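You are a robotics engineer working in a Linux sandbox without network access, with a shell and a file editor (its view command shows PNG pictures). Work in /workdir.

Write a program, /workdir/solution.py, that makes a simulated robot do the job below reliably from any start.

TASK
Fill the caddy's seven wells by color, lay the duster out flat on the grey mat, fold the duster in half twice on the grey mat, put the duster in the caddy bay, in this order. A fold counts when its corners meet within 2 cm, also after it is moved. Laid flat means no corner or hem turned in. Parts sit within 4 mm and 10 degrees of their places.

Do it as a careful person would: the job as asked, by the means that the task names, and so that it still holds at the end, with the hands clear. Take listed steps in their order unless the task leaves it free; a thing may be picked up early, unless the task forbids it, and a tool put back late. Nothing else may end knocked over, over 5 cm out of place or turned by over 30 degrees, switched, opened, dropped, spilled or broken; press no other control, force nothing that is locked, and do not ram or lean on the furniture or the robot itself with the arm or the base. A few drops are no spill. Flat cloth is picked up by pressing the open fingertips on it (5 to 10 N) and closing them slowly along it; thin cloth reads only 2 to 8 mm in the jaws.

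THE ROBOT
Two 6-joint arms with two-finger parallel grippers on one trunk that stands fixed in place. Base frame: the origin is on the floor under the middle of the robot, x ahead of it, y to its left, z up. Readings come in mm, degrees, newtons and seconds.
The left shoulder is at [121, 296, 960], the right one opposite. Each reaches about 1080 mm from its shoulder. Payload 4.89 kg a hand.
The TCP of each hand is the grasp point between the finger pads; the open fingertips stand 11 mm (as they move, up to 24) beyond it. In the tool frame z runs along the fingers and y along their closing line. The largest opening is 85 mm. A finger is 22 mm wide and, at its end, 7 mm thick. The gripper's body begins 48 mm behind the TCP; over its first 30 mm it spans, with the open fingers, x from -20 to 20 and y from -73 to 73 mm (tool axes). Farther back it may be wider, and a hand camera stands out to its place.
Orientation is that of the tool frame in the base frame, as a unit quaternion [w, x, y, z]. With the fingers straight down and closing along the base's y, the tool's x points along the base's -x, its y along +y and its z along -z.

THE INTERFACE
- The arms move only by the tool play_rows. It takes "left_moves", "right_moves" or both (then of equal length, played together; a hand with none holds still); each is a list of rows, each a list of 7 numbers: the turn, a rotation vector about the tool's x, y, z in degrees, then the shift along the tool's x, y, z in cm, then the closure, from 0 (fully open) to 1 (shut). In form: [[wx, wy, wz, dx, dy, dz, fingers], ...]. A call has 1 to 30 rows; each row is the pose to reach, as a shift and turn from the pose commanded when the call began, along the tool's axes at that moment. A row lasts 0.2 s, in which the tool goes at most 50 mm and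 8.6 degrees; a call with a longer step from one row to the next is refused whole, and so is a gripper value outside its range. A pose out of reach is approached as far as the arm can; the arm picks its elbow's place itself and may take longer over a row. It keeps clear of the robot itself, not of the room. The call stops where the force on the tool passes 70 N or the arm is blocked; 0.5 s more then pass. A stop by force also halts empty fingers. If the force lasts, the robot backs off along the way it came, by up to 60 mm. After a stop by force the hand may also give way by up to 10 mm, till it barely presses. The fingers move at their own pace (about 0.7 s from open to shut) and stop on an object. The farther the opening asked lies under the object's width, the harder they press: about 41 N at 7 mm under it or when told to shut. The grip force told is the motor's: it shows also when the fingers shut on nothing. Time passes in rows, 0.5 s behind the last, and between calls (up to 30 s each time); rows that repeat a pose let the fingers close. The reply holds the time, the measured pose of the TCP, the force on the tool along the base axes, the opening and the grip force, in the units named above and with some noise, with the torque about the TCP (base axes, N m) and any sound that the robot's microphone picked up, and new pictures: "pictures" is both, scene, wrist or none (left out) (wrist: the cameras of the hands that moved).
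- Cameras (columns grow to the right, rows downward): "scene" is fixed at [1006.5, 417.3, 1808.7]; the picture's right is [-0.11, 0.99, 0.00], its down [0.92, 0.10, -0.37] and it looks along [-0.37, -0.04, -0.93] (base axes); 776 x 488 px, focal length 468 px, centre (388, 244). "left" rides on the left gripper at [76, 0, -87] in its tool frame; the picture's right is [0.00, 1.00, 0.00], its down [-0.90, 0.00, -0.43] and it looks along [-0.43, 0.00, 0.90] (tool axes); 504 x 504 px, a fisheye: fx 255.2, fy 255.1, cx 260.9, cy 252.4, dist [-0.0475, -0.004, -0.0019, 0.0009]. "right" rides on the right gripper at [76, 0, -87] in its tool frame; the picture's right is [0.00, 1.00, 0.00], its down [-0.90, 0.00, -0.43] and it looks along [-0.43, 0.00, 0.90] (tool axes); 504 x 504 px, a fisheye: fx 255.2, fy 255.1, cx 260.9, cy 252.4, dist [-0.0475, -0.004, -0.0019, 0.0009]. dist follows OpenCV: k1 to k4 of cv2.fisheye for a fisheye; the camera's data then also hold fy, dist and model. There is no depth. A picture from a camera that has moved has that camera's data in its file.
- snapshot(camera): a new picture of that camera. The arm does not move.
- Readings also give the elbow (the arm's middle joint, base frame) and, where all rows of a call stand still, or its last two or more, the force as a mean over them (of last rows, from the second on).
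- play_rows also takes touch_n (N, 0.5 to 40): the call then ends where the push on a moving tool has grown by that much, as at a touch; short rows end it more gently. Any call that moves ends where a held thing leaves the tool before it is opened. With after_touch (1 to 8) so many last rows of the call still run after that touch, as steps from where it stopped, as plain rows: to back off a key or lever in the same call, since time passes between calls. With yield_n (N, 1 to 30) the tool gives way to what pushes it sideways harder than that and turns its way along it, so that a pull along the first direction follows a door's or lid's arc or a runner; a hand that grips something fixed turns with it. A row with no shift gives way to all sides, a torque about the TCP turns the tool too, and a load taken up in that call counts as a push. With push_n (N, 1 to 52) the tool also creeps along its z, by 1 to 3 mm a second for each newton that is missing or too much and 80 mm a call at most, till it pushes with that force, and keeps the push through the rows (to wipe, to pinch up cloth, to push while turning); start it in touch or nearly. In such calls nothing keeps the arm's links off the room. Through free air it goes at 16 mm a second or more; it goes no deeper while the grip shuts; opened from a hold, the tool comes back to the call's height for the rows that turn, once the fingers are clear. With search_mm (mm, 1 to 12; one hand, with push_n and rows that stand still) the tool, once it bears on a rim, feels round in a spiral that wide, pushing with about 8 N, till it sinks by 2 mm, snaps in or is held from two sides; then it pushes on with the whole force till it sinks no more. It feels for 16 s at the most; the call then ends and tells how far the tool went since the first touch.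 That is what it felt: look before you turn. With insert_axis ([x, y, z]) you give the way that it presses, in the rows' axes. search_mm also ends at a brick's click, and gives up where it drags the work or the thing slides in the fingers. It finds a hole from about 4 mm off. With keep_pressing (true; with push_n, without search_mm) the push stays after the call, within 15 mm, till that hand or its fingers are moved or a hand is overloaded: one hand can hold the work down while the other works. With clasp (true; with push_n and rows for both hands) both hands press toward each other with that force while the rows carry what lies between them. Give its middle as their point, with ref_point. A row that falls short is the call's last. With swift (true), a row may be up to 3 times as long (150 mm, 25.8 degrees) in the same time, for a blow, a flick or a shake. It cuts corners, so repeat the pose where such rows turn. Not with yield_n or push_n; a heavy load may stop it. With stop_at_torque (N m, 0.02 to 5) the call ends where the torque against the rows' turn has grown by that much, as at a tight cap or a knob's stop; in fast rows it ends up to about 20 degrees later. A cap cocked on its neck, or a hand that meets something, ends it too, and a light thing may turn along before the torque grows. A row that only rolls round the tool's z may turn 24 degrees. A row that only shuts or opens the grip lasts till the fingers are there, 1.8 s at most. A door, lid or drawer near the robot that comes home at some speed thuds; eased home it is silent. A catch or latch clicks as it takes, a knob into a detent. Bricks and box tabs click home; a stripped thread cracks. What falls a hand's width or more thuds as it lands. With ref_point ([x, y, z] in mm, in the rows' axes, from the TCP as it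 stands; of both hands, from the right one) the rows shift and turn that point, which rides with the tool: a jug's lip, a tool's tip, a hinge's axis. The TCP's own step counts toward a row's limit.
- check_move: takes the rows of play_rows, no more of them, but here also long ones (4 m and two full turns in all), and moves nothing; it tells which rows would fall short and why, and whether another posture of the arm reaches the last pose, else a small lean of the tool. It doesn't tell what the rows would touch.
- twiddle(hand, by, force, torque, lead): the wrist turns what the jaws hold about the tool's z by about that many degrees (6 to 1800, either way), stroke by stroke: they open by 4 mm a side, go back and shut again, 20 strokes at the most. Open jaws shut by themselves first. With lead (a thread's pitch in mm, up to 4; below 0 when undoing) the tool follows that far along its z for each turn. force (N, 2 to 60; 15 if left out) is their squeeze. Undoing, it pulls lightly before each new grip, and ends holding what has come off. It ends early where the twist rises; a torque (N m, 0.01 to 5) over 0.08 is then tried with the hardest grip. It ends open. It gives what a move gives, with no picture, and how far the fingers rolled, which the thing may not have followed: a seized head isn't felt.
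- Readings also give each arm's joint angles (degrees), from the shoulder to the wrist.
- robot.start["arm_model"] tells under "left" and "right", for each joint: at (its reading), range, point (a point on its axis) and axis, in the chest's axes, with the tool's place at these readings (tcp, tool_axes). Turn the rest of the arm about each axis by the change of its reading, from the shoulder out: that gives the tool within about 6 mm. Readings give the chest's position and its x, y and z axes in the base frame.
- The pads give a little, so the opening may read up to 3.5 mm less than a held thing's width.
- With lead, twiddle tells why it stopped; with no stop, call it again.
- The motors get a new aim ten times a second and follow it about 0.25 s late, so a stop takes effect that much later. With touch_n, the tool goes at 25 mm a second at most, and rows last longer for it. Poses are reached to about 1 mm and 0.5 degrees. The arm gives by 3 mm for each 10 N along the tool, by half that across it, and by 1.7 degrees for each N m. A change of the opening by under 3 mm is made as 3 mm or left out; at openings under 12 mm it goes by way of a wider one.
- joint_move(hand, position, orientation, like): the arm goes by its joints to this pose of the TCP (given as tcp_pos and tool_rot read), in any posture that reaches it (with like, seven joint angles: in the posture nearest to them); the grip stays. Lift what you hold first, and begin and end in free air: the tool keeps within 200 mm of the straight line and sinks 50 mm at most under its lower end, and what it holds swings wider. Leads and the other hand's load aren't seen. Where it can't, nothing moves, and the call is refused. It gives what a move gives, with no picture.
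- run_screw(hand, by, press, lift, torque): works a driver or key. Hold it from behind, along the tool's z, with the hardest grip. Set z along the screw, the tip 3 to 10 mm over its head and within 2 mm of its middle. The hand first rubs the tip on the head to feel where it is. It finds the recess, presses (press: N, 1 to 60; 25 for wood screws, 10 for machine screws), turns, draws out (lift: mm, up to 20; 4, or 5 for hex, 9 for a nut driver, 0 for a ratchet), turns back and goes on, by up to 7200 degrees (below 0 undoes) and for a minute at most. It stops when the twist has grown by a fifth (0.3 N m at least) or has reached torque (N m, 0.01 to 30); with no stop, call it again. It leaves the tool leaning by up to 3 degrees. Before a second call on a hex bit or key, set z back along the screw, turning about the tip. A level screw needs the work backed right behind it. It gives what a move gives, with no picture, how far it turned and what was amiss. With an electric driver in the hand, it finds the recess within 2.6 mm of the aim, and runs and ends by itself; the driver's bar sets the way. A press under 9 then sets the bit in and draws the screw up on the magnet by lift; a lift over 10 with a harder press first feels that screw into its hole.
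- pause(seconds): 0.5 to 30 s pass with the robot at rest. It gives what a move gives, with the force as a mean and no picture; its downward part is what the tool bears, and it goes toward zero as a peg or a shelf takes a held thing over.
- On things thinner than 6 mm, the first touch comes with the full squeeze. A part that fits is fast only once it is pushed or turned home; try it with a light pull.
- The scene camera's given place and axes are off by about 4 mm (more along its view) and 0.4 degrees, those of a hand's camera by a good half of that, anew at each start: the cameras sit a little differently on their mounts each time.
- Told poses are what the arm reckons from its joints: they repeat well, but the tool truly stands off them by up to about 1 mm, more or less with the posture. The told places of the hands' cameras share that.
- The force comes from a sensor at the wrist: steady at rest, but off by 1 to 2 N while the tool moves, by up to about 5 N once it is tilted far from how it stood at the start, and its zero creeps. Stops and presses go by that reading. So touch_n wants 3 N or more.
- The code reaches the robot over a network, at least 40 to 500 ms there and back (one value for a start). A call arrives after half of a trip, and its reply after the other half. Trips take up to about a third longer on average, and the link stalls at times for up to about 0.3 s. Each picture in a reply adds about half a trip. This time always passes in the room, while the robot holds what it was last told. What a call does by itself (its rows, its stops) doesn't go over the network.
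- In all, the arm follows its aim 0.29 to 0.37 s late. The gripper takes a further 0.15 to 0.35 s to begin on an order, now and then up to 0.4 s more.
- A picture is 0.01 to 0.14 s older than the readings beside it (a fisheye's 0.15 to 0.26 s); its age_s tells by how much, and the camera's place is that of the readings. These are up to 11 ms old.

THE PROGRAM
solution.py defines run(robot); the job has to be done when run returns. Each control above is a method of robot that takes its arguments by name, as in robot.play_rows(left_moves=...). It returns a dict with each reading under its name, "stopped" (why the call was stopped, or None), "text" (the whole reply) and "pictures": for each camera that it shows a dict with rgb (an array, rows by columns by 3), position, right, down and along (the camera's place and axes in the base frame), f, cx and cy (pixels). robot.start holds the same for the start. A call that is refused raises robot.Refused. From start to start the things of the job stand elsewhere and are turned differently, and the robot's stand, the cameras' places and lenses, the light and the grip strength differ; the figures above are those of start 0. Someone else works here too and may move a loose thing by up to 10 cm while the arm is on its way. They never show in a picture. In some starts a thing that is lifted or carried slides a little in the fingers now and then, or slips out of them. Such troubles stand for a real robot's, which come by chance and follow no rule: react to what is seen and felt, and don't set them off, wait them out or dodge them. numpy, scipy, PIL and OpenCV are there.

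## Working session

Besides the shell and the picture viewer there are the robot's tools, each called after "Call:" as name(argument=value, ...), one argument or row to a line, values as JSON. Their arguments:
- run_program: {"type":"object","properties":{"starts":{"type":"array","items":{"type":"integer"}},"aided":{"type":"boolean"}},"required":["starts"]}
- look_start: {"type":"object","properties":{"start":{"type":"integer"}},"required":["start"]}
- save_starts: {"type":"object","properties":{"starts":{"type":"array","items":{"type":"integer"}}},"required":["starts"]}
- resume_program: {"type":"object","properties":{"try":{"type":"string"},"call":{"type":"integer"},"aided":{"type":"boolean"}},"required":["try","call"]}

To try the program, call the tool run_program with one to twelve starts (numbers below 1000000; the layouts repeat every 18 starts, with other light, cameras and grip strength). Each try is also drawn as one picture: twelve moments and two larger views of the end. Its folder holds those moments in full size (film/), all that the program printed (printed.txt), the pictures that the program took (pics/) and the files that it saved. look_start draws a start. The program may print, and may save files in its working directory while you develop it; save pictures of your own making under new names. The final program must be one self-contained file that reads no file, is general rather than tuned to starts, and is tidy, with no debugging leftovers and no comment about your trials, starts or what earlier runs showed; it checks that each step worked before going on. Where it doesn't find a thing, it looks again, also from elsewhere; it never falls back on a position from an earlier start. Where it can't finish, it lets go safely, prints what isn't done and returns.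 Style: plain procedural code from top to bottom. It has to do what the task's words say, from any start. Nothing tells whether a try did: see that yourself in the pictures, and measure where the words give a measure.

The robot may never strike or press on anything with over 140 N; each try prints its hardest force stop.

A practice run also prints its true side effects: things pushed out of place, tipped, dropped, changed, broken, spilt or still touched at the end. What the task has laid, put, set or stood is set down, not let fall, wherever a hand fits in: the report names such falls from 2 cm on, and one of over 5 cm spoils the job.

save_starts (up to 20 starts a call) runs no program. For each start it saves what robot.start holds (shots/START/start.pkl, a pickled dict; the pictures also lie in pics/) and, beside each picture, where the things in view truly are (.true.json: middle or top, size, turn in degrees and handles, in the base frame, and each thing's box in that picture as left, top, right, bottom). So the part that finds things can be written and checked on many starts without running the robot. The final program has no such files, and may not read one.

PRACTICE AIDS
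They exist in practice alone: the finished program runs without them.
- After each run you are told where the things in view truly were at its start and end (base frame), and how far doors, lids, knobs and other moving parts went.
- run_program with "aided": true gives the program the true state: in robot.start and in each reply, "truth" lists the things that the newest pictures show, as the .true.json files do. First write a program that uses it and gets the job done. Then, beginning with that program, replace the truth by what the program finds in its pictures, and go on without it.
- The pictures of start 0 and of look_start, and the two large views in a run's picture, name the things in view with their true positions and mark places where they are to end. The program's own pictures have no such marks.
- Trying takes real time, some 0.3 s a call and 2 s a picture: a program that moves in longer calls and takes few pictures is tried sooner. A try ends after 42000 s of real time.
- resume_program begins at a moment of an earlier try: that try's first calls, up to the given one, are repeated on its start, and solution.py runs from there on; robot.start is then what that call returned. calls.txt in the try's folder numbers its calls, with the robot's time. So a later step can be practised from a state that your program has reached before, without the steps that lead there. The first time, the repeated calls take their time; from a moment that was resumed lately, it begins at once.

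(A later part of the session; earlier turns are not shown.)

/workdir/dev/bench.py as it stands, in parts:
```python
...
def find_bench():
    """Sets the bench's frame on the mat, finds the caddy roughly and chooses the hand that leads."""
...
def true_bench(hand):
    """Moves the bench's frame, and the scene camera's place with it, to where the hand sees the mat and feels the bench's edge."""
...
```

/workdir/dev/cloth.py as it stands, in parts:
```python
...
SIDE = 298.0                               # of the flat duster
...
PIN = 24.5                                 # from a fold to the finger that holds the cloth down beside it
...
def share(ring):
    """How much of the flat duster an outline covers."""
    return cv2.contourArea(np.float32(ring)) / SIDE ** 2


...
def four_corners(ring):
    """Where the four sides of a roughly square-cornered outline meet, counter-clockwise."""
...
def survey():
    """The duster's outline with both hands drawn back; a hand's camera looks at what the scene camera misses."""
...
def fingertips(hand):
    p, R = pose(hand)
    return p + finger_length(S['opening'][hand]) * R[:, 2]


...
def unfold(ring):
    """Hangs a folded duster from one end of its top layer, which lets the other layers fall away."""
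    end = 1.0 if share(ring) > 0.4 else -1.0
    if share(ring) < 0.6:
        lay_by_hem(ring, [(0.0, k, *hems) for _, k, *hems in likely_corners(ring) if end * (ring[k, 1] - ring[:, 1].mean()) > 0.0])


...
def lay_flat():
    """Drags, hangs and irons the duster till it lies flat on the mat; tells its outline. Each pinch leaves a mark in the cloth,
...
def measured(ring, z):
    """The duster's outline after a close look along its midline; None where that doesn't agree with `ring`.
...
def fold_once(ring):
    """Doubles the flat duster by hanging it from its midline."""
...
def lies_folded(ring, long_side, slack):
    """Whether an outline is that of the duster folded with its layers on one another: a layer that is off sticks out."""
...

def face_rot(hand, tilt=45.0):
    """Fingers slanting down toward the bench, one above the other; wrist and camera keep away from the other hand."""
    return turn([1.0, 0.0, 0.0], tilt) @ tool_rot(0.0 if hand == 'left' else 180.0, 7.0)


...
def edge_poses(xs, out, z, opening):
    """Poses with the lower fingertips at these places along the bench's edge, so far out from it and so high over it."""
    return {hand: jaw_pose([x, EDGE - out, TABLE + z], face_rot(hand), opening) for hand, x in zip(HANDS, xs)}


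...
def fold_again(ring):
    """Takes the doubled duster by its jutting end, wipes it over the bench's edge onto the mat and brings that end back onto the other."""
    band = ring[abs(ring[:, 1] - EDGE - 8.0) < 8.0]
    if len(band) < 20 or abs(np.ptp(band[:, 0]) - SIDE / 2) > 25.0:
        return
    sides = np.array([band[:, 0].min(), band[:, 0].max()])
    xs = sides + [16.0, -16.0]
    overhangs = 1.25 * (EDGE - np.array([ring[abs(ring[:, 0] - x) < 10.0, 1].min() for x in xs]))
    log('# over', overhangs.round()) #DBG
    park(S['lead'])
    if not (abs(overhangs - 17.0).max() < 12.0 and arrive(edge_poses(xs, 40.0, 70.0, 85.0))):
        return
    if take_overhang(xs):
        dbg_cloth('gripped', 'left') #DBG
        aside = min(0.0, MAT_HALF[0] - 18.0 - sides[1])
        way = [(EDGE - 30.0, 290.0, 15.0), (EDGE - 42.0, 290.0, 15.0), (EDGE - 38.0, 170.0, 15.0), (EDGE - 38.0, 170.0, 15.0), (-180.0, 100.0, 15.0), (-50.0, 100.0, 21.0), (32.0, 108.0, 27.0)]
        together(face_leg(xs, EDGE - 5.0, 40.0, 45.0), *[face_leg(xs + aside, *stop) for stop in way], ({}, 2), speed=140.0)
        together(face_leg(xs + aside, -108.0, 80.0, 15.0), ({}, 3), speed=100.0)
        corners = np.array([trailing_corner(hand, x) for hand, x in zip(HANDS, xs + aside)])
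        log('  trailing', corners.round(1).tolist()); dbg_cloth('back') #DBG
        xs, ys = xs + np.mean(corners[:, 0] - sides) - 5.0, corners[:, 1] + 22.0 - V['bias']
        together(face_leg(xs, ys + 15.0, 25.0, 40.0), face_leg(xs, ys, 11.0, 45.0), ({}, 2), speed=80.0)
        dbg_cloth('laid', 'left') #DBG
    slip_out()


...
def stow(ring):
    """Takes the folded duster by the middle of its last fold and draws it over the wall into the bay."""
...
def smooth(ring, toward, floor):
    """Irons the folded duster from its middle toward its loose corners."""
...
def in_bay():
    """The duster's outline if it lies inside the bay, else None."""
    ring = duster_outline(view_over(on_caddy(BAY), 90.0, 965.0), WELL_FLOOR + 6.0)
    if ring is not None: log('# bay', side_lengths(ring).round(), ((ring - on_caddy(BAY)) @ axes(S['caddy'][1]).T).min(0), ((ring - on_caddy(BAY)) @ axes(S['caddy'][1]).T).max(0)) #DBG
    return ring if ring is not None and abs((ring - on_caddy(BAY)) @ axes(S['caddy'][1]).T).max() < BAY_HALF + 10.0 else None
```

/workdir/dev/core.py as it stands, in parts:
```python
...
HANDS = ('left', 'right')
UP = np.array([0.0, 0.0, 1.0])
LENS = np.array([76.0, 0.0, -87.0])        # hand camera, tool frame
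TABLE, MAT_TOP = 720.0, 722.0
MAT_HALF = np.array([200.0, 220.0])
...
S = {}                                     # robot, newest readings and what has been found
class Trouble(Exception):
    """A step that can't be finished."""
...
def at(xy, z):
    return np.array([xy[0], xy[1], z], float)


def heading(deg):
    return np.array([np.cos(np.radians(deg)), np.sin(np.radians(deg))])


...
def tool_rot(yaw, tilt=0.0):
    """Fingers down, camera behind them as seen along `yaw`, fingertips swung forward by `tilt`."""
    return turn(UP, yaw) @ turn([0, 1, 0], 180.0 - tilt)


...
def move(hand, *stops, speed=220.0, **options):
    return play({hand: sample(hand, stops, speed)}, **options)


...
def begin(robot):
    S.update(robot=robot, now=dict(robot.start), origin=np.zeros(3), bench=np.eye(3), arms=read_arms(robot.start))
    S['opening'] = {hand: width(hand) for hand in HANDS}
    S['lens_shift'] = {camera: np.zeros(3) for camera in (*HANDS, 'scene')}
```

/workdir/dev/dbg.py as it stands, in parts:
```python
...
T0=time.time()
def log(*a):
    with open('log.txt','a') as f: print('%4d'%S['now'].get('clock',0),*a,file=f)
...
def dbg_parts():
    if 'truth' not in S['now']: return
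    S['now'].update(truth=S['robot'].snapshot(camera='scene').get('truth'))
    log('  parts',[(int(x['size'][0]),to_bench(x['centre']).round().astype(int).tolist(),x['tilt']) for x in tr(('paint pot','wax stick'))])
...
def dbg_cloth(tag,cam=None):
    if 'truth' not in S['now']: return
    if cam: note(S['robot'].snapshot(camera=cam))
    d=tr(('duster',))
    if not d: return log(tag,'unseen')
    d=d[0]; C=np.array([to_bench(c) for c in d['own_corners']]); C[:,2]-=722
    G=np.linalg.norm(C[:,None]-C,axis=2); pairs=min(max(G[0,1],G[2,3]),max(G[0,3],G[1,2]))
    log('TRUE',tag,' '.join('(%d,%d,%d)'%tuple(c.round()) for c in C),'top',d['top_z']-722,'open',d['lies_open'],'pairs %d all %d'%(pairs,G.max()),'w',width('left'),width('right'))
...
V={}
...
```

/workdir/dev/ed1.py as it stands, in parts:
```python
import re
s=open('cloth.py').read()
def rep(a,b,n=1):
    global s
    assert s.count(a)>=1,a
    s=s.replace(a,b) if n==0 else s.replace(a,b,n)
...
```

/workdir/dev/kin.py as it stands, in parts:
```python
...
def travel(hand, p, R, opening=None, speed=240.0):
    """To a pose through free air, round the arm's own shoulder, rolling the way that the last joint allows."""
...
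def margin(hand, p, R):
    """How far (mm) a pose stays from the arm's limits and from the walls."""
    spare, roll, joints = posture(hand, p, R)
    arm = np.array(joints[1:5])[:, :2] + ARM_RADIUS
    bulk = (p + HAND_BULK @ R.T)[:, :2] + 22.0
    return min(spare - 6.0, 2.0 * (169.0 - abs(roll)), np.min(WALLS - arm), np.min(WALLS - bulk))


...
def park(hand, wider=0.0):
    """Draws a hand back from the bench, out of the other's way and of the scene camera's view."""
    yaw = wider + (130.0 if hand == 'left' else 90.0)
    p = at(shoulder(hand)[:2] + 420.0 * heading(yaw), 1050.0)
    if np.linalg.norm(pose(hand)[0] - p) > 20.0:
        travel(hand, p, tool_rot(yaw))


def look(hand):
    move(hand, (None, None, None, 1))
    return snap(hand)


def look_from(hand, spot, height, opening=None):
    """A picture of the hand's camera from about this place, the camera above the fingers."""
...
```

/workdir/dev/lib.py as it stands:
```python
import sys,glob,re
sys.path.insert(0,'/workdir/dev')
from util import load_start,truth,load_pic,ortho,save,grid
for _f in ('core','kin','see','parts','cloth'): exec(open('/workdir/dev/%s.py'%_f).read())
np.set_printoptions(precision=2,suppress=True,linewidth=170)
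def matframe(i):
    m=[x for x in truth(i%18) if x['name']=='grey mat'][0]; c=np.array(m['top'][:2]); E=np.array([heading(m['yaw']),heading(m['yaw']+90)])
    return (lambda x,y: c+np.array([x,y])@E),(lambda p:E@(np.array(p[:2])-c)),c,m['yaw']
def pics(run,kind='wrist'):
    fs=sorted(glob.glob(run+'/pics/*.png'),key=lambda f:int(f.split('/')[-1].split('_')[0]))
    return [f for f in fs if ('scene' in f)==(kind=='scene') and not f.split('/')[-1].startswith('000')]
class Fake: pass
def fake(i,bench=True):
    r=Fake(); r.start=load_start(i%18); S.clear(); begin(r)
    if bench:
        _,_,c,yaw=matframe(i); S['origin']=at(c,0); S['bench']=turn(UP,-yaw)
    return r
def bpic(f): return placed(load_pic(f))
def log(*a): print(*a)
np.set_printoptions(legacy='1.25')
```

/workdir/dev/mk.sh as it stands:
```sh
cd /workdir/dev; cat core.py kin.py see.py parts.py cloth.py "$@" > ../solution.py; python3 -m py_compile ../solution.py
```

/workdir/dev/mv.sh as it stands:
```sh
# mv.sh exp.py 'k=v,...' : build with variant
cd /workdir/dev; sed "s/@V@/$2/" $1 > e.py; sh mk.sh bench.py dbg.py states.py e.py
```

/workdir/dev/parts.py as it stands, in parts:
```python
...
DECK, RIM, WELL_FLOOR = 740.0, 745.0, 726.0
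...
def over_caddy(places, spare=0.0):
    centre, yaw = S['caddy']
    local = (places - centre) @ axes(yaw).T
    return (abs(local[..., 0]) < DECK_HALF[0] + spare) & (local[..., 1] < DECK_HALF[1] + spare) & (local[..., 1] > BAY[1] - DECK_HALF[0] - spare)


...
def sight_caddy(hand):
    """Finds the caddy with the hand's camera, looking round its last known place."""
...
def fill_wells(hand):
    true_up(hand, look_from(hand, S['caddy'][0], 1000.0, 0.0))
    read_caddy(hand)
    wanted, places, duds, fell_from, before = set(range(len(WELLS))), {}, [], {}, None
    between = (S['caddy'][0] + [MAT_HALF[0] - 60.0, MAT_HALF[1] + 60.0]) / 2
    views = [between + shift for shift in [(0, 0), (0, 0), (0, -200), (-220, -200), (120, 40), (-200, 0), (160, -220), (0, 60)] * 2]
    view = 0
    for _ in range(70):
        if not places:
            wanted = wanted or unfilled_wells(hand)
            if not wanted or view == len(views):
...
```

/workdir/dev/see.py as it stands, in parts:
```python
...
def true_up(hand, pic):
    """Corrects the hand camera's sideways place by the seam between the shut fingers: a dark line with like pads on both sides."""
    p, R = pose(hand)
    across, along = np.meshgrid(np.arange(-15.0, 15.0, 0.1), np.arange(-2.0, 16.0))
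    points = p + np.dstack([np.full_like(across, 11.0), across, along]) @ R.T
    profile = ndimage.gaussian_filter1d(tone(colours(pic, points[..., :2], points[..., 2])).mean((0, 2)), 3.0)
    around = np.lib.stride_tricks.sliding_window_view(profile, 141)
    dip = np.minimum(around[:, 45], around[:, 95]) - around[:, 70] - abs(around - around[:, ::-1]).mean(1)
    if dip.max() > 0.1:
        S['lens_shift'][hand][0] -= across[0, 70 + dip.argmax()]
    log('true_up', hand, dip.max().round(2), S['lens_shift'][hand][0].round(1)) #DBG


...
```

```bash
cd /workdir/dev; cp cloth.py old_cloth_12.txt; cat > ed.py <<'E'
exec(open('ed1.py').read())
rep("def face_rot(hand, tilt=45.0):","def face_rot(hand, tilt):")
rep("face_rot(hand), opening)","face_rot(hand, 60.0), opening)")
rep("corners[:, 1] + 22.0 - V['bias']","corners[:, 1] + 15.5")
open('cloth.py','w').write(s)
s=open('see.py').read()
rep("np.arange(-15.0, 15.0, 0.1)","np.arange(-12.5, 12.5, 0.1)")
open('see.py','w').write(s)
E
python3 ed.py; grep -h true_up ../runs/145_*/log.txt ../runs/152_*/log.txt | awk '{printf "%s ",$5}'; echo
cat > job.py <<'E'


def stowed(slack):
    """Whether the duster lies folded in the bay."""
    ring = in_bay()
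    dbg_cloth('stowed') #DBG
    if ring is None or not lies_folded(ring, SIDE / 2, slack + 10.0):
        return False
    dbg_corner(ring, 135.0) #DBG
    smooth(ring, 135.0, WELL_FLOOR + 3.0)
    ring = in_bay()
    dbg_cloth('stowed') #DBG
    return ring is not None and lies_folded(ring, SIDE / 2, slack)


def fold_and_stow(slack):
    """Takes the doubled duster on to the bay, step by step, as long as it lies well folded; else opens it. Tells whether it is stowed."""
    S['flap'] = PIN
    for steps_left in range(5, -1, -1):
        ring = survey()
        long_side = SIDE if share(ring) > 0.37 else SIDE / 2
        if share(ring) > 0.6 or ring[:, 0].mean() > MAT_HALF[0]:
            return False
        close = measured(ring, MAT_TOP + 3.0 * SIDE / long_side) if steps_left else None
        if close is None or not lies_folded(close, long_side, slack):
            break
        if long_side == SIDE:
            fold_again(close)
        else:
            dbg_corner(close, -135.0) #DBG
            sight_caddy(S['lead'])
            stow(close)
            if over_caddy(fingertips(S['lead'])[:2]) and stowed(slack):
                return True
    log('# unfold') #DBG
    unfold(ring)
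    return False


def put_duster_away():
    """Lays the duster flat, folds it twice and stows it; where a step doesn't come out right, begins again."""
    for slack in (17.0, 18.0, 19.0, 20.0, 21.0, 22.0)[:V.get('rounds', 6)]:
        fold_once(lay_flat())
        if fold_and_stow(slack):
            return
    raise Trouble('the duster is not folded and in the bay')


def run(robot):
    begin(robot)
    V.update(@V@) #DBG
    try:
        find_bench()
        other = HANDS[S['lead'] == 'left']
        park(other)
        move(other, (None, None, 0.0, 5))
        true_up(other, look(other))
        true_up(S['lead'], look_from(S['lead'], S['caddy'][0], 1000.0, 0.0))
        if V.get('wells', 1): #DBG
            fill_wells(S['lead'])
        log('WELLS'); dbg_parts() #DBG
        true_bench(S['lead'])
        put_duster_away()
    except Trouble as trouble:
        print('Not done:', trouble)
        log('TROUBLE', trouble) #DBG
    for hand in HANDS + HANDS:
        park(hand)
    log('END', time.time() - T0) #DBG
E
python3 - <<'E'
s=open('parts.py').read()
s=s.replace("    true_up(hand, look_from(hand, S['caddy'][0], 1000.0, 0.0))\n","")
open('parts.py','w').write(s)
E
cat >> dbg.py <<'E'
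def dbg_corner(ring,toward):
    if not V.get('corner'): return
    hand,quad=S['lead'],four_corners(ring); c=quad[np.argmax(quad@heading(toward))]
    if toward<0:
        for yaw in (60.,75.,45.,90.,30.):
            R=tool_rot(yaw,25.); p=at(c-75*heading(yaw),MAT_TOP+100)-R@LENS
            if margin(hand,p,R)>0:
                travel(hand,p+60*UP,R,85.); move(hand,(p,R)); look(hand); log('CORNERPIC mat',yaw,c); dbg_cloth('corner'); move(hand,(p+100*UP,R,0.)); break
    else:
        for yaw in (0.,20.,-20.,40.,60.,90.,120.):
            R=tool_rot(yaw,15.); p=at(c-45*heading(yaw),WELL_FLOOR+125)-R@LENS
            if margin(hand,p,R)>0:
                travel(hand,p+40*UP,R,85.); move(hand,(p,R)); look(hand); log('CORNERPIC bay',yaw,c); dbg_cloth('corner'); move(hand,(p+40*UP,R,0.)); break
E
sh mv.sh job.py 'wells=0,rounds=2,tries=8,corner=1'; python3 - <<'E'
import sys; sys.path.insert(0,'/workdir/dev')
from lib import *
R=tool_rot(0,25.); print(100-(R@LENS)[2], R@LENS); R=tool_rot(0,15.); print(125-(R@LENS)[2],R@LENS)
E
```

```text
{'left': {'left': {'left': {'left': {'left': {'left': {'left': {'left': {'left': {'left': {'left': {'left': {'left': {'left': {'left': {'left': {'left': {'left': {'left': {'left': {'left': {'left': {'left': {'left': {'left': {'left': {'left': {'left': {'left': {'left': {'left': {'left': {'left': {'left': {'left': {'left': 
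53.27021042040421 [-105.65    0.     46.73]
60.63470054096511 [-95.93   0.    64.37]
```

```bash
cd /workdir/dev; grep -h true_up ../runs/145_*/log.txt ../runs/152_*/log.txt | grep -o "array(\[ *[-0-9.]*" | sed 's/array(\[ *//' | awk 'NR%3!=0 && $1!=0' | sort -n | uniq | tr '\n' ' '; sed -i 's/WELL_FLOOR+125/WELL_FLOOR+150/' dbg.py; sh mv.sh job.py 'wells=0,rounds=2,tries=8,corner=1'
```

```text
-8.3 -7.7 -2.8 -2.7 -2.6 -2.4 -2.1 -1.3 -1.1 -0.6 -0.5 -0.4 -0.2 0.3 0.5 0.6 0.7 0.8 0.9 1. 1.4 1.5 1.9 2.5 2.8 4.1 
```

Call:
run_program(
  starts=[186,187,188,189,190,191,192,193,194,195,196,197],
  aided=true,
)

```text
start 186: the program ran to its end; ended at 363 s after 145 calls; force stops 0; side effects: none; picture: runs/153_start186/film.png
truly, at the start (base frame, mm): paint pot middle [918.0, -287.0, 746.0], turned 0.0 degrees; paint pot middle [859.0, -245.0, 746.0], turned -91.0 degrees; paint pot middle [976.0, -399.0, 746.0], turned 124.0 degrees; wax stick middle [851.0, -353.0, 745.0], turned -121.0 degrees; wax stick middle [915.0, -385.0, 745.0], turned 36.0 degrees; wax stick middle [990.0, -343.0, 745.0], turned 77.0 degrees; wax stick middle [832.0, -303.0, 745.0], turned -73.0 degrees; duster middle [671.0, -317.0, 735.0], its own corners [[634.0, -251.0, 721.0], [564.0, -301.0, 721.0], [776.0, -351.0, 721.0], [789.0, -227.0, 722.0]], 37% lying open; grey mat top [798.0, -25.0, 722.0], turned -90.0 degrees; caddy bay top [686.0, -533.0, 726.0], turned -90.0 degrees
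truly, at the end (base frame, mm): paint pot middle [918.0, -287.0, 746.0], turned 0.0 degrees; paint pot middle [859.0, -245.0, 746.0], turned -91.0 degrees; paint pot middle [976.0, -399.0, 746.0], turned 124.0 degrees; wax stick middle [851.0, -353.0, 745.0], turned -121.0 degrees; wax stick middle [915.0, -385.0, 745.0], turned 36.0 degrees; wax stick middle [990.0, -343.0, 745.0], turned 77.0 degrees; wax stick middle [832.0, -303.0, 745.0], turned -73.0 degrees; duster middle [703.0, -522.0, 730.0], its own corners [[780.0, -467.0, 727.0], [763.0, -456.0, 727.0], [779.0, -460.0, 727.0], [779.0, -456.0, 727.0]], 26% lying open; grey mat top [798.0, -25.0, 722.0], turned -90.0 degrees; caddy bay top [686.0, -533.0, 726.0], turned -90.0 degrees

start 187: the program ran to its end; ended at 347 s after 145 calls; force stops 0; side effects: none; picture: runs/153_start187/film.png
truly, at the start (base frame, mm): paint pot middle [1065.0, -390.0, 746.0], turned -119.0 degrees; paint pot middle [873.0, -339.0, 746.0], turned -111.0 degrees; paint pot middle [923.0, -250.0, 746.0], turned -110.0 degrees; wax stick middle [969.0, -360.0, 745.0], turned -23.0 degrees; wax stick middle [861.0, -268.0, 745.0], turned -41.0 degrees; wax stick middle [997.0, -274.0, 745.0], turned -60.0 degrees; wax stick middle [943.0, -404.0, 745.0], turned -60.0 degrees; duster middle [674.0, -317.0, 735.0], its own corners [[637.0, -254.0, 721.0], [563.0, -313.0, 721.0], [805.0, -355.0, 721.0], [771.0, -225.0, 726.0]], 34% lying open; grey mat top [798.0, -25.0, 722.0], turned -90.0 degrees; caddy bay top [686.0, -533.0, 726.0], turned -90.0 degrees; touch-up caddy middle [748.0, -533.0, 738.0], turned -90.0 degrees
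truly, at the end (base frame, mm): paint pot middle [1065.0, -390.0, 746.0], turned -119.0 degrees; paint pot middle [873.0, -339.0, 746.0], turned -111.0 degrees; paint pot middle [923.0, -250.0, 746.0], turned -110.0 degrees; wax stick middle [969.0, -360.0, 745.0], turned -23.0 degrees; wax stick middle [861.0, -268.0, 745.0], turned -41.0 degrees; wax stick middle [997.0, -274.0, 745.0], turned -60.0 degrees; wax stick middle [943.0, -404.0, 745.0], turned -60.0 degrees; duster middle [700.0, -520.0, 729.0], its own corners [[777.0, -456.0, 727.0], [772.0, -451.0, 730.0], [769.0, -447.0, 730.0], [770.0, -452.0, 731.0]], 26% lying open; grey mat top [798.0, -25.0, 722.0], turned -90.0 degrees; caddy bay top [686.0, -533.0, 726.0], turned -90.0 degrees; touch-up caddy middle [748.0, -533.0, 738.0], turned -90.0 degrees

start 188: the program ran to its end; ended at 937 s after 327 calls; force stops 0; side effects: none; picture: runs/153_start188/film.png
truly, at the start (base frame, mm): paint pot middle [954.0, 484.0, 746.0], turned 107.0 degrees; paint pot middle [877.0, 432.0, 746.0], turned 144.0 degrees; paint pot middle [829.0, 476.0, 746.0], turned -65.0 degrees; wax stick middle [841.0, 364.0, 745.0], turned 125.0 degrees; wax stick middle [800.0, 432.0, 745.0], turned -42.0 degrees; wax stick middle [1023.0, 472.0, 745.0], turned 164.0 degrees; wax stick middle [812.0, 393.0, 745.0], turned -44.0 degrees; duster middle [708.0, 234.0, 736.0], its own corners [[627.0, 238.0, 721.0], [631.0, 159.0, 721.0], [794.0, 302.0, 721.0], [736.0, 354.0, 722.0]], 32% lying open; grey mat top [582.0, 547.0, 722.0], turned -45.0 degrees; caddy bay top [862.0, 108.0, 726.0], turned -45.0 degrees; work shorts middle [310.0, 776.0, 746.0], its own corners (two of the hem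, then the upper outer ends) [[384.0, 811.0, 721.0], [265.0, 680.0, 721.0], [314.0, 787.0, 741.0], [342.0, 773.0, 748.0]], the middle of its top edge [389.0, 798.0, 744.0], 21% lying open
truly, at the end (base frame, mm): paint pot middle [954.0, 484.0, 746.0], turned 107.0 degrees; paint pot middle [877.0, 432.0, 746.0], turned 144.0 degrees; paint pot middle [829.0, 476.0, 746.0], turned -65.0 degrees; wax stick middle [841.0, 364.0, 745.0], turned 125.0 degrees; wax stick middle [800.0, 432.0, 745.0], turned -42.0 degrees; wax stick middle [1023.0, 472.0, 745.0], turned 164.0 degrees; wax stick middle [812.0, 393.0, 745.0], turned -44.0 degrees; duster middle [507.0, 557.0, 730.0], its own corners [[347.0, 544.0, 754.0], [521.0, 692.0, 730.0], [705.0, 546.0, 723.0], [546.0, 495.0, 735.0]], 56% lying open; grey mat top [582.0, 547.0, 722.0], turned -45.0 degrees; caddy bay top [862.0, 108.0, 726.0], turned -45.0 degrees; folded work shorts middle [71.0, 1007.0, 744.0], turned -44.0 degrees; folded work shorts middle [63.0, 1006.0, 728.0], turned -46.0 degrees; work shorts middle [310.0, 776.0, 746.0], its own corners (two of the hem, then the upper outer ends) [[384.0, 811.0, 721.0], [265.0, 680.0, 721.0], [314.0, 787.0, 741.0], [342.0, 773.0, 748.0]], the middle of its top edge [389.0, 798.0, 744.0], 21% lying open
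Not done: the duster does not lie flat

start 189: the program ran to its end; ended at 1452 s after 511 calls; force stops 0; side effects: none; picture: runs/153_start189/film.png
truly, at the start (base frame, mm): paint pot middle [837.0, -381.0, 746.0], turned 84.0 degrees; paint pot middle [1025.0, -562.0, 746.0], turned 155.0 degrees; paint pot middle [904.0, -408.0, 746.0], turned 91.0 degrees; wax stick middle [984.0, -450.0, 745.0], turned -4.0 degrees; wax stick middle [885.0, -361.0, 745.0], turned -100.0 degrees; wax stick middle [1026.0, -389.0, 745.0], turned -118.0 degrees; wax stick middle [877.0, -459.0, 745.0], turned -95.0 degrees; duster middle [692.0, -421.0, 735.0], its own corners [[646.0, -349.0, 721.0], [598.0, -427.0, 720.0], [822.0, -448.0, 721.0], [801.0, -346.0, 722.0]], 34% lying open; grey mat top [798.0, -125.0, 722.0], turned -90.0 degrees; caddy bay top [686.0, -633.0, 726.0], turned -90.0 degrees
truly, at the end (base frame, mm): paint pot middle [837.0, -381.0, 746.0], turned 84.0 degrees; paint pot middle [1025.0, -562.0, 746.0], turned 155.0 degrees; paint pot middle [904.0, -408.0, 746.0], turned 91.0 degrees; wax stick middle [984.0, -450.0, 745.0], turned -4.0 degrees; wax stick middle [885.0, -361.0, 745.0], turned -100.0 degrees; wax stick middle [1026.0, -389.0, 745.0], turned -118.0 degrees; wax stick middle [877.0, -459.0, 745.0], turned -95.0 degrees; duster middle [775.0, -124.0, 724.0], its own corners [[622.0, -267.0, 729.0], [643.0, 17.0, 732.0], [929.0, 17.0, 729.0], [911.0, -268.0, 734.0]], 97% lying open; grey mat top [798.0, -125.0, 722.0], turned -90.0 degrees; caddy bay top [686.0, -633.0, 726.0], turned -90.0 degrees
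Not done: the duster does not lie flat

start 190: the program ran to its end; ended at 660 s after 233 calls; force stops 0; side effects: none; picture: runs/153_start190/film.png
truly, at the start (base frame, mm): paint pot middle [1065.0, -381.0, 746.0], turned 90.0 degrees; paint pot middle [1067.0, -164.0, 746.0], turned -118.0 degrees; paint pot middle [944.0, -281.0, 746.0], turned -90.0 degrees; wax stick middle [845.0, -281.0, 745.0], turned -37.0 degrees; wax stick middle [864.0, -209.0, 745.0], turned -16.0 degrees; wax stick middle [821.0, -357.0, 745.0], turned 4.0 degrees; wax stick middle [968.0, -348.0, 745.0], turned -57.0 degrees; duster middle [652.0, -273.0, 734.0], its own corners [[615.0, -212.0, 721.0], [559.0, -262.0, 720.0], [769.0, -301.0, 721.0], [726.0, -175.0, 721.0]], 34% lying open; grey mat top [798.0, 25.0, 722.0], turned -90.0 degrees; caddy bay top [686.0, -483.0, 726.0], turned -90.0 degrees; touch-up caddy middle [748.0, -483.0, 738.0], turned -90.0 degrees
truly, at the end (base frame, mm): paint pot middle [1065.0, -381.0, 746.0], turned 90.0 degrees; paint pot middle [1067.0, -164.0, 746.0], turned -118.0 degrees; paint pot middle [944.0, -281.0, 746.0], turned -90.0 degrees; wax stick middle [845.0, -281.0, 745.0], turned -37.0 degrees; wax stick middle [864.0, -209.0, 745.0], turned -16.0 degrees; wax stick middle [821.0, -357.0, 745.0], turned 4.0 degrees; wax stick middle [968.0, -348.0, 745.0], turned -57.0 degrees; duster middle [697.0, -482.0, 729.0], its own corners [[761.0, -407.0, 730.0], [759.0, -411.0, 729.0], [768.0, -407.0, 729.0], [761.0, -405.0, 731.0]], 26% lying open; grey mat top [798.0, 25.0, 722.0], turned -90.0 degrees; caddy bay top [686.0, -483.0, 726.0], turned -90.0 degrees; touch-up caddy middle [748.0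, -483.0, 738.0], turned -90.0 degrees

start 191: the program ran to its end; ended at 1410 s after 549 calls; force stops 0; side effects: none; picture: runs/153_start191/film.png
truly, at the start (base frame, mm): paint pot middle [878.0, 428.0, 746.0], turned -40.0 degrees; paint pot middle [924.0, 493.0, 746.0], turned 109.0 degrees; paint pot middle [976.0, 416.0, 746.0], turned 28.0 degrees; wax stick middle [830.0, 451.0, 745.0], turned 123.0 degrees; wax stick middle [1029.0, 340.0, 745.0], turned 178.0 degrees; wax stick middle [796.0, 419.0, 745.0], turned 172.0 degrees; wax stick middle [864.0, 327.0, 745.0], turned -44.0 degrees; duster middle [693.0, 249.0, 733.0], its own corners [[626.0, 272.0, 721.0], [609.0, 181.0, 721.0], [793.0, 318.0, 722.0], [709.0, 378.0, 722.0]], 37% lying open; grey mat top [582.0, 547.0, 722.0], turned -45.0 degrees; caddy bay top [862.0, 108.0, 726.0], turned -45.0 degrees
truly, at the end (base frame, mm): paint pot middle [878.0, 428.0, 746.0], turned -40.0 degrees; paint pot middle [924.0, 493.0, 746.0], turned 109.0 degrees; paint pot middle [976.0, 416.0, 746.0], turned 28.0 degrees; wax stick middle [830.0, 451.0, 745.0], turned 123.0 degrees; wax stick middle [1029.0, 340.0, 745.0], turned 178.0 degrees; wax stick middle [796.0, 419.0, 745.0], turned 172.0 degrees; wax stick middle [864.0, 327.0, 745.0], turned -44.0 degrees; duster middle [583.0, 365.0, 725.0], its own corners [[645.0, 515.0, 726.0], [435.0, 309.0, 727.0], [431.0, 307.0, 731.0], [632.0, 511.0, 724.0]], 50% lying open; grey mat top [582.0, 547.0, 722.0], turned -45.0 degrees; caddy bay top [862.0, 108.0, 726.0], turned -45.0 degrees; folded work shorts middle [71.0, 1007.0, 744.0], turned -44.0 degrees; folded work shorts middle [63.0, 1006.0, 728.0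], turned -46.0 degrees; work shorts middle [310.0, 776.0, 746.0], its own corners (two of the hem, then the upper outer ends) [[384.0, 811.0, 721.0], [265.0, 680.0, 721.0], [314.0, 787.0, 741.0], [342.0, 773.0, 748.0]], the middle of its top edge [389.0, 798.0, 744.0], 21% lying open
Not done: the duster is not folded and in the bay

start 192: the program ran to its end; ended at 746 s after 303 calls; force stops 0; side effects: none; picture: runs/153_start192/film.png
truly, at the start (base frame, mm): paint pot middle [1041.0, -430.0, 746.0], turned -14.0 degrees; paint pot middle [967.0, -417.0, 746.0], turned 100.0 degrees; paint pot middle [966.0, -337.0, 746.0], turned -107.0 degrees; wax stick middle [985.0, -276.0, 745.0], turned -5.0 degrees; wax stick middle [842.0, -351.0, 745.0], turned -118.0 degrees; wax stick middle [900.0, -353.0, 745.0], turned 67.0 degrees; wax stick middle [842.0, -272.0, 745.0], turned -175.0 degrees; duster middle [660.0, -335.0, 734.0], its own corners [[606.0, -266.0, 721.0], [552.0, -324.0, 721.0], [777.0, -352.0, 722.0], [774.0, -263.0, 722.0]], 36% lying open; grey mat top [798.0, -25.0, 722.0], turned -90.0 degrees; caddy bay top [686.0, -533.0, 726.0], turned -90.0 degrees
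truly, at the end (base frame, mm): paint pot middle [1041.0, -430.0, 746.0], turned -14.0 degrees; paint pot middle [967.0, -417.0, 746.0], turned 100.0 degrees; paint pot middle [966.0, -337.0, 746.0], turned -107.0 degrees; wax stick middle [985.0, -276.0, 745.0], turned -5.0 degrees; wax stick middle [842.0, -351.0, 745.0], turned -118.0 degrees; wax stick middle [900.0, -353.0, 745.0], turned 67.0 degrees; wax stick middle [842.0, -272.0, 745.0], turned -175.0 degrees; duster middle [771.0, -13.0, 725.0], its own corners [[638.0, 138.0, 723.0], [640.0, -137.0, 746.0], [914.0, -159.0, 723.0], [917.0, 112.0, 723.0]], 93% lying open; grey mat top [798.0, -25.0, 722.0], turned -90.0 degrees; caddy bay top [686.0, -533.0, 726.0], turned -90.0 degrees; touch-up caddy middle [748.0, -533.0, 738.0], turned -90.0 degrees
Not done: the duster does not lie flat

start 193: the program ran to its end; ended at 1374 s after 491 calls; force stops 0; side effects: none; picture: runs/153_start193/film.png
truly, at the start (base frame, mm): paint pot middle [918.0, 485.0, 746.0], turned 63.0 degrees; paint pot middle [1021.0, 385.0, 746.0], turned 161.0 degrees; paint pot middle [913.0, 379.0, 746.0], turned 136.0 degrees; wax stick middle [815.0, 363.0, 745.0], turned -50.0 degrees; wax stick middle [863.0, 449.0, 745.0], turned 92.0 degrees; wax stick middle [769.0, 385.0, 745.0], turned -51.0 degrees; wax stick middle [809.0, 424.0, 745.0], turned -178.0 degrees; duster middle [693.0, 235.0, 735.0], its own corners [[622.0, 258.0, 721.0], [614.0, 168.0, 720.0], [805.0, 282.0, 722.0], [725.0, 358.0, 722.0]], 35% lying open; grey mat top [582.0, 547.0, 722.0], turned -45.0 degrees; caddy bay top [862.0, 108.0, 726.0], turned -45.0 degrees; work shorts middle [310.0, 776.0, 746.0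], its own corners (two of the hem, then the upper outer ends) [[384.0, 811.0, 721.0], [265.0, 680.0, 721.0], [314.0, 787.0, 741.0], [342.0, 773.0, 748.0]], the middle of its top edge [389.0, 798.0, 744.0], 21% lying open
truly, at the end (base frame, mm): paint pot middle [918.0, 485.0, 746.0], turned 63.0 degrees; paint pot middle [1021.0, 385.0, 746.0], turned 161.0 degrees; paint pot middle [913.0, 379.0, 746.0], turned 136.0 degrees; wax stick middle [815.0, 363.0, 745.0], turned -50.0 degrees; wax stick middle [863.0, 449.0, 745.0], turned 92.0 degrees; wax stick middle [769.0, 385.0, 745.0], turned -51.0 degrees; wax stick middle [809.0, 424.0, 745.0], turned -178.0 degrees; duster middle [586.0, 363.0, 725.0], its own corners [[436.0, 306.0, 715.0], [435.0, 308.0, 723.0], [636.0, 518.0, 725.0], [656.0, 502.0, 723.0]], 50% lying open; grey mat top [582.0, 547.0, 722.0], turned -45.0 degrees; caddy bay top [862.0, 108.0, 726.0], turned -45.0 degrees; folded work shorts middle [71.0, 1007.0, 744.0], turned -44.0 degrees; folded work shorts middle [63.0, 1006.0, 728.0], turned -46.0 degrees; work shorts middle [310.0, 776.0, 746.0], its own corners (two of the hem, then the upper outer ends) [[384.0, 811.0, 721.0], [265.0, 680.0, 721.0], [314.0, 787.0, 741.0], [342.0, 773.0, 748.0]], the middle of its top edge [389.0, 798.0, 744.0], 21% lying open
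Not done: the duster is not folded and in the bay

start 194: the program ran to its end; ended at 1476 s after 600 calls; force stops 0; side effects: none; picture: runs/153_start194/film.png
truly, at the start (base frame, mm): paint pot middle [988.0, -287.0, 746.0], turned 8.0 degrees; paint pot middle [1055.0, -306.0, 746.0], turned -9.0 degrees; paint pot middle [923.0, -250.0, 746.0], turned -110.0 degrees; wax stick middle [827.0, -295.0, 745.0], turned -34.0 degrees; wax stick middle [942.0, -407.0, 745.0], turned 156.0 degrees; wax stick middle [900.0, -335.0, 745.0], turned -41.0 degrees; wax stick middle [866.0, -264.0, 745.0], turned -91.0 degrees; duster middle [675.0, -315.0, 734.0], its own corners [[666.0, -255.0, 721.0], [585.0, -308.0, 720.0], [796.0, -339.0, 721.0], [762.0, -219.0, 725.0]], 34% lying open; grey mat top [798.0, -25.0, 722.0], turned -90.0 degrees; caddy bay top [686.0, -533.0, 726.0], turned -90.0 degrees; work shorts middle [768.0, 330.0, 746.0], its own corners (two of the hem, then the upper outer ends) [[845.0, 302.0, 721.0], [668.0, 294.0, 721.0], [779.0, 334.0, 741.0], [789.0, 305.0, 748.0]], the middle of its top edge [840.0, 289.0, 744.0], 21% lying open; touch-up caddy middle [748.0, -533.0, 738.0], turned -90.0 degrees
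truly, at the end (base frame, mm): paint pot middle [988.0, -287.0, 746.0], turned 8.0 degrees; paint pot middle [1055.0, -306.0, 746.0], turned -9.0 degrees; paint pot middle [923.0, -250.0, 746.0], turned -110.0 degrees; wax stick middle [827.0, -295.0, 745.0], turned -34.0 degrees; wax stick middle [942.0, -407.0, 745.0], turned 156.0 degrees; wax stick middle [900.0, -335.0, 745.0], turned -41.0 degrees; wax stick middle [866.0, -264.0, 745.0], turned -91.0 degrees; duster middle [690.0, -513.0, 731.0], its own corners [[766.0, -451.0, 733.0], [747.0, -442.0, 740.0], [744.0, -447.0, 745.0], [722.0, -450.0, 729.0]], 26% lying open; grey mat top [798.0, -25.0, 722.0], turned -90.0 degrees; caddy bay top [686.0, -533.0, 726.0], turned -90.0 degrees; touch-up caddy middle [748.0, -533.0, 738.0], turned -90.0 degrees

start 195: the program ran to its end; ended at 630 s after 227 calls; force stops 0; side effects: none; picture: runs/153_start195/film.png
truly, at the start (base frame, mm): paint pot middle [890.0, -378.0, 746.0], turned -28.0 degrees; paint pot middle [978.0, -368.0, 746.0], turned 137.0 degrees; paint pot middle [961.0, -300.0, 746.0], turned 168.0 degrees; wax stick middle [1068.0, -219.0, 745.0], turned 138.0 degrees; wax stick middle [936.0, -242.0, 745.0], turned -168.0 degrees; wax stick middle [1013.0, -471.0, 745.0], turned -151.0 degrees; wax stick middle [836.0, -300.0, 745.0], turned -41.0 degrees; duster middle [681.0, -345.0, 735.0], its own corners [[651.0, -284.0, 721.0], [570.0, -345.0, 721.0], [791.0, -365.0, 721.0], [773.0, -251.0, 722.0]], 35% lying open; grey mat top [798.0, -25.0, 722.0], turned -90.0 degrees; caddy bay top [686.0, -533.0, 726.0], turned -90.0 degrees; work shorts middle [768.0, 330.0, 746.0], its own corners (two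 of the hem, then the upper outer ends) [[845.0, 302.0, 721.0], [668.0, 294.0, 721.0], [779.0, 334.0, 741.0], [789.0, 305.0, 748.0]], the middle of its top edge [840.0, 289.0, 744.0], 21% lying open; touch-up caddy middle [748.0, -533.0, 738.0], turned -90.0 degrees
truly, at the end (base frame, mm): paint pot middle [890.0, -378.0, 746.0], turned -28.0 degrees; paint pot middle [978.0, -368.0, 746.0], turned 137.0 degrees; paint pot middle [961.0, -300.0, 746.0], turned 168.0 degrees; wax stick middle [1068.0, -219.0, 745.0], turned 138.0 degrees; wax stick middle [936.0, -242.0, 745.0], turned -168.0 degrees; wax stick middle [1013.0, -471.0, 745.0], turned -151.0 degrees; wax stick middle [836.0, -300.0, 745.0], turned -41.0 degrees; duster middle [699.0, -527.0, 729.0], its own corners [[769.0, -462.0, 727.0], [764.0, -457.0, 727.0], [767.0, -459.0, 727.0], [773.0, -454.0, 727.0]], 27% lying open; grey mat top [798.0, -25.0, 722.0], turned -90.0 degrees; caddy bay top [686.0, -533.0, 726.0], turned -90.0 degrees

start 196: the program ran to its end; ended at 404 s after 170 calls; force stops 0; side effects: none; picture: runs/153_start196/film.png
truly, at the start (base frame, mm): paint pot middle [891.0, -264.0, 746.0], turned 147.0 degrees; paint pot middle [972.0, -308.0, 746.0], turned -97.0 degrees; paint pot middle [1021.0, -219.0, 746.0], turned 138.0 degrees; wax stick middle [950.0, -381.0, 745.0], turned -38.0 degrees; wax stick middle [960.0, -441.0, 745.0], turned 1.0 degrees; wax stick middle [875.0, -202.0, 745.0], turned -125.0 degrees; wax stick middle [955.0, -223.0, 745.0], turned -73.0 degrees; duster middle [698.0, -271.0, 735.0], its own corners [[681.0, -230.0, 721.0], [599.0, -257.0, 721.0], [819.0, -298.0, 721.0], [796.0, -195.0, 721.0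]], 33% lying open; grey mat top [798.0, 25.0, 722.0], turned -90.0 degrees; caddy bay top [686.0, -483.0, 726.0], turned -90.0 degrees; work shorts middle [768.0, 380.0, 746.0], its own corners (two of the hem, then the upper outer ends) [[845.0, 352.0, 721.0], [668.0, 344.0, 721.0], [779.0, 384.0, 741.0], [789.0, 355.0, 748.0]], the middle of its top edge [840.0, 339.0, 744.0], 21% lying open; touch-up caddy middle [748.0, -483.0, 738.0], turned -90.0 degrees
truly, at the end (base frame, mm): paint pot middle [891.0, -264.0, 746.0], turned 147.0 degrees; paint pot middle [972.0, -308.0, 746.0], turned -97.0 degrees; paint pot middle [1021.0, -219.0, 746.0], turned 138.0 degrees; wax stick middle [950.0, -381.0, 745.0], turned -38.0 degrees; wax stick middle [960.0, -441.0, 745.0], turned 1.0 degrees; wax stick middle [875.0, -202.0, 745.0], turned -125.0 degrees; wax stick middle [955.0, -223.0, 745.0], turned -73.0 degrees; duster middle [698.0, -476.0, 729.0], its own corners [[769.0, -410.0, 727.0], [764.0, -407.0, 727.0], [768.0, -405.0, 727.0], [768.0, -403.0, 729.0]], 26% lying open; grey mat top [798.0, 25.0, 722.0], turned -90.0 degrees; caddy bay top [686.0, -483.0, 726.0], turned -90.0 degrees; touch-up caddy middle [748.0, -483.0, 738.0], turned -90.0 degrees

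start 197: the program ran to its end; ended at 571 s after 231 calls; force stops 0; side effects: none; picture: runs/153_start197/film.png
truly, at the start (base frame, mm): paint pot middle [833.0, 389.0, 746.0], turned -99.0 degrees; paint pot middle [912.0, 368.0, 746.0], turned 2.0 degrees; paint pot middle [917.0, 500.0, 746.0], turned -123.0 degrees; wax stick middle [863.0, 464.0, 745.0], turned -153.0 degrees; wax stick middle [904.0, 440.0, 745.0], turned -104.0 degrees; wax stick middle [1037.0, 457.0, 745.0], turned 47.0 degrees; wax stick middle [991.0, 475.0, 745.0], turned 53.0 degrees; duster middle [696.0, 246.0, 734.0], its own corners [[641.0, 277.0, 721.0], [607.0, 188.0, 721.0], [794.0, 305.0, 722.0], [713.0, 374.0, 722.0]], 35% lying open; grey mat top [582.0, 547.0, 722.0], turned -45.0 degrees; caddy bay top [862.0, 108.0, 726.0], turned -45.0 degrees; work shorts middle [310.0, 776.0, 746.0], its own corners (two of the hem, then the upper outer ends) [[384.0, 811.0, 721.0], [265.0, 680.0, 721.0], [314.0, 787.0, 741.0], [342.0, 773.0, 748.0]], the middle of its top edge [389.0, 798.0, 744.0], 21% lying open
truly, at the end (base frame, mm): paint pot middle [833.0, 389.0, 746.0], turned -99.0 degrees; paint pot middle [912.0, 368.0, 746.0], turned 2.0 degrees; paint pot middle [917.0, 500.0, 746.0], turned -123.0 degrees; wax stick middle [863.0, 464.0, 745.0], turned -153.0 degrees; wax stick middle [904.0, 440.0, 745.0], turned -104.0 degrees; wax stick middle [1037.0, 457.0, 745.0], turned 47.0 degrees; wax stick middle [991.0, 475.0, 745.0], turned 53.0 degrees; duster middle [553.0, 582.0, 727.0], its own corners [[368.0, 503.0, 728.0], [646.0, 406.0, 732.0], [692.0, 640.0, 739.0], [491.0, 726.0, 735.0]], 78% lying open; grey mat top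 [582.0, 547.0, 722.0], turned -45.0 degrees; caddy bay top [862.0, 108.0, 726.0], turned -45.0 degrees; folded work shorts middle [71.0, 1007.0, 744.0], turned -44.0 degrees; folded work shorts middle [63.0, 1006.0, 728.0], turned -46.0 degrees; work shorts middle [310.0, 776.0, 746.0], its own corners (two of the hem, then the upper outer ends) [[384.0, 811.0, 721.0], [265.0, 680.0, 721.0], [314.0, 787.0, 741.0], [342.0, 773.0, 748.0]], the middle of its top edge [389.0, 798.0, 744.0], 21% lying open
Not done: the duster does not lie flat
```

```bash
cd /workdir/dev; W=900 python3 st.py 153 | sed 's/# bench[^]]*] [-0-9.]*//; s/# bay \[[^]]*\] \[[^]]*\] \[[^]]*\]//g; s/# //g'; python3 t26.py 153
```

```text
186 H  37 d 67 L2.6 98(7) F 50/p25 over [17. 24.] faces [2.0, 2.3] 2.8 26/a26 P26/a26 fold seen -4.0 24.5 s6.4>3.2  B26/a22  B26/a20
187 H  34 d 54 L3.5 98(5) F 50/p16 over [16. 24.] faces [2.0, 2.0] 2.8 26/a6 P26/a6 fold seen 0.0 24.5 s4.3>4.0  B27/a15  B26/a12
188 D  32 d 64 L6.4 87 L6.7 86 L10.3 35 L9.1n 42 d 27 rope 236 d 20 rope 197 d 16 rope 145 stretch 39 L9.0 47 L11.3 31 d 31 rope 241 d 33 rope 236 d 25 rope 280 stretch 27 L8.9 TROUBLE
189 H  34 d 67 L2.9 97(11) L2.7 95(22) L5.0 95(11) L4.2 97(4) F 51/p7 over [19. 16.] faces [2.0, 2.0] 2.8 26/a10 P26/a10 fold seen 0.5 24.5 s8.0>4.0  B28/a45  B27/a47 27/a47 lift True 32 d 41 rope 305 d 46 rope 321 d 46 rope 329 stretch 46 L7.1 74 L2.9 97(9) L1.9 97(19) L4.1 87 L5.3 92(15) L5.5 97(18) L5.2 TROUBLE
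190 H  34 d 47 L8.1 93(22) L2.9 96(14) L2.1 100(12) L4.6 100(6) F 51/p9 over [16. 22.] faces [2.5, 2.5] 2.8 26/a12 P26/a12 fold seen -1.0 24.5 s3.6>3.1  B27/a8  B26/a9
191 D  37 d 59 L5.0 95(8) L3.6 91(13) L6.6 99(12) F 51/p14 over [20. 25.] SHORT SHORT SHORT SHORT 50/p14 over [20. 21.] SHORT SHORT SHORT SHORT 50/p14 over [21. 22.] SHORT SHORT SHORT SHORT 50/p14 over [20. 21.] SHORT SHORT SHORT SHORT 50/p14 over [19. 21.] SHORT SHORT SHORT SHORT 50/p14 unfold 50/p14 d 37 rope 262 d 34 rope 318 d 43 rope 314 stretch 43 L9.6 42 d 38 rope 301 d 33 rope 350 stretch 41 L9.9 78 L4.7 93(10) L3.0 90(9) L4.6 97(8) F 50/p13 over [18. 20.] SHORT SHORT SHORT SHORT 50/p13 over [18. 20.] SHORT SHORT SHORT SHORT 50/p13 over [18. 20.] SHORT SHORT SHORT SHORT 50/p13 over [19. 21.] SHORT SHORT SHORT SHORT 50/p13 over [19. 19.] SHORT SHORT SHORT SHORT 50/p13 unfold TROUBLE
192 H  36 d 70 L2.8 70 L7.2 SHORT LOST 33 d 37 rope 297 d 31 rope 290 d 34/p35 rope 291 stretch 30 L9.9 SHORT 36 d 40 rope 350 stretch 50 L9.7 60 L2.8 95(27) L2.1 91(11) L3.4 TROUBLE
193 D  35 d 66 L2.6 96(23) L1.9 99(13) L4.5 100(4) F 51/p13 over [18. 20.] SHORT SHORT SHORT SHORT 51/p13 over [18. 20.] SHORT SHORT SHORT SHORT 51/p13 over [17. 19.] SHORT SHORT SHORT SHORT 51/p13 over [17. 20.] SHORT SHORT SHORT SHORT 51/p13 over [16. 19.] SHORT SHORT SHORT SHORT 50/p13 unfold 50/p13 d 33 rope 275 d 30/p45 rope 230 d 31 rope 281 stretch 24/p49 L10.7 28/p41 d 46 rope 369 stretch 51 L7.1 95(14) L5.8 96(9) F 50/p25 over [15. 19.] SHORT SHORT SHORT SHORT 50/p25 over [16. 19.] SHORT SHORT SHORT SHORT 50/p25 over [16. 18.] SHORT SHORT SHORT SHORT 50/p25 over [16. 18.] SHORT SHORT SHORT SHORT 50/p25 over [16. 17.] SHORT SHORT SHORT SHORT 50/p25 unfold TROUBLE
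194 H  34 d 72 L5.5 97(10) L2.7 98(19) L3.7 99(24) L4.0 99(22) L4.4 98(27) L6.1 97(14) F 51/p36 over [24. 20.] faces [2.3, 2.3] 2.8 25/a35 P25/a35 fold seen -0.5 24.5 s2.3>2.0 25/a42 P25/a42 fold seen -4.0 28.0 s4.3>2.7  B22/a68 22/a68 lift True 23/a78 d 37/p67 rope 287 d 38/p67 rope 297 d 38/p67 rope 296 stretch 37/p47 L6.1 39/p20 L5.0 72 L4.6 98(15) L3.6 98(13) L3.2 96(12) F 51/p19 over [18. 20.] faces [2.3, 2.3] 2.8 26/a19 P26/a19 fold seen 1.0 24.5 s6.6>3.1  B27/a44  B26/a44
195 H  35 d 69 L3.7 75 L2.5 99(11) L2.2 96(8) F 51/p25 over [25. 24.] faces [1.9, 8.5] 2.8 51/p16 over [22. 29.] 51/p16 over [22. 29.] 51/p16 over [22. 29.] faces [2.2, 2.2] 2.8 26/a16 P26/a16 fold seen 1.0 24.5 s3.7>3.7  B26/a8  B27/a9
196 H  33 d 52 L2.8 99(4) F 51/p9 over [21. 24.] faces [2.4, 2.4] 2.8 27/a9 P27/a9 fold seen -2.0 24.5 s8.0>7.1 25/a12 P25/a12 fold seen -3.5 21.0 s3.6>3.6  B27/a8  B26/a7
197 D  35 d 55 L7.8 SHORT 86 L4.6 84 L7.9 92(10) L5.5 SHORT 93(9) L3.1 99(16) L4.7 93(23) L7.1 TROUBLE

186 b over [17. 24.] far 15 est +0 | t0 +2 lat -8 pairs [6. 2.] [25.  8.] a26 seen-4.0 24.5 | s6.4>3.2 t +2 lat -6 a22 t +4 lat -8 a20
187 b over [16. 24.] far 13 est -1 | t0 +3 lat -2 pairs [2. 1.] [6. 1.] a6 seen0.0 24.5 | s4.3>4.0 t +4 lat +8 a15 t +4 lat +5 a12
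189 b over [19. 16.] far 14 est -4 | t0 +2 lat -1 pairs [3. 3.] [5. 2.] a10 seen0.5 24.5 | s8.0>4.0 t -10 lat -6 a45 t -16 lat -6 a47
190 b over [16. 22.] far 12 est -7 | t0 +10 lat +2 pairs [4. 1.] [1. 3.] a12 seen-1.0 24.5 | s3.6>3.1 t +3 lat -2 a8 t +3 lat -4 a9
191 b over [20. 25.]
191 b over [20. 21.]
191 b over [21. 22.]
191 b over [20. 21.]
191 b over [19. 21.]
191 b over [18. 20.]
191 b over [18. 20.]
191 b over [18. 20.]
191 b over [19. 21.]
191 b over [19. 19.]
193 b over [18. 20.]
193 b over [18. 20.]
193 b over [17. 19.]
193 b over [17. 20.]
193 b over [16. 19.]
193 b over [15. 19.]
193 b over [16. 19.]
193 b over [16. 18.]
193 b over [16. 18.]
193 b over [16. 17.]
194 b over [24. 20.] far 8 est -4 | t0 -10 lat +10 pairs [22. 28.] [1. 2.] a35 seen-0.5 24.5 | s2.3>2.0 seen-4.0 28.0 | s4.3>2.7 t -28 lat -3 a68
194 b over [18. 20.] far 8 est -3 | t0 -5 lat +2 pairs [14. 11.] [1. 1.] a19 seen1.0 24.5 | s6.6>3.1 t -15 lat +8 a44 t -6 lat +2 a44
195 b over [25. 24.]
195 b over [22. 29.]
195 b over [22. 29.]
195 b over [22. 29.] far 8 est -4 | t0 +11 lat +4 pairs [10.  4.] [2. 0.] a16 seen1.0 24.5 | s3.7>3.7 t +2 lat -1 a8 t +3 lat -4 a9
196 b over [21. 24.] far 12 est -3 | t0 +6 lat -2 pairs [3. 3.] [5. 2.] a9 seen-2.0 24.5 | s8.0>7.1 seen-3.5 21.0 | s3.6>3.6 t +4 lat -0 a8 t +4 lat -2 a7
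```

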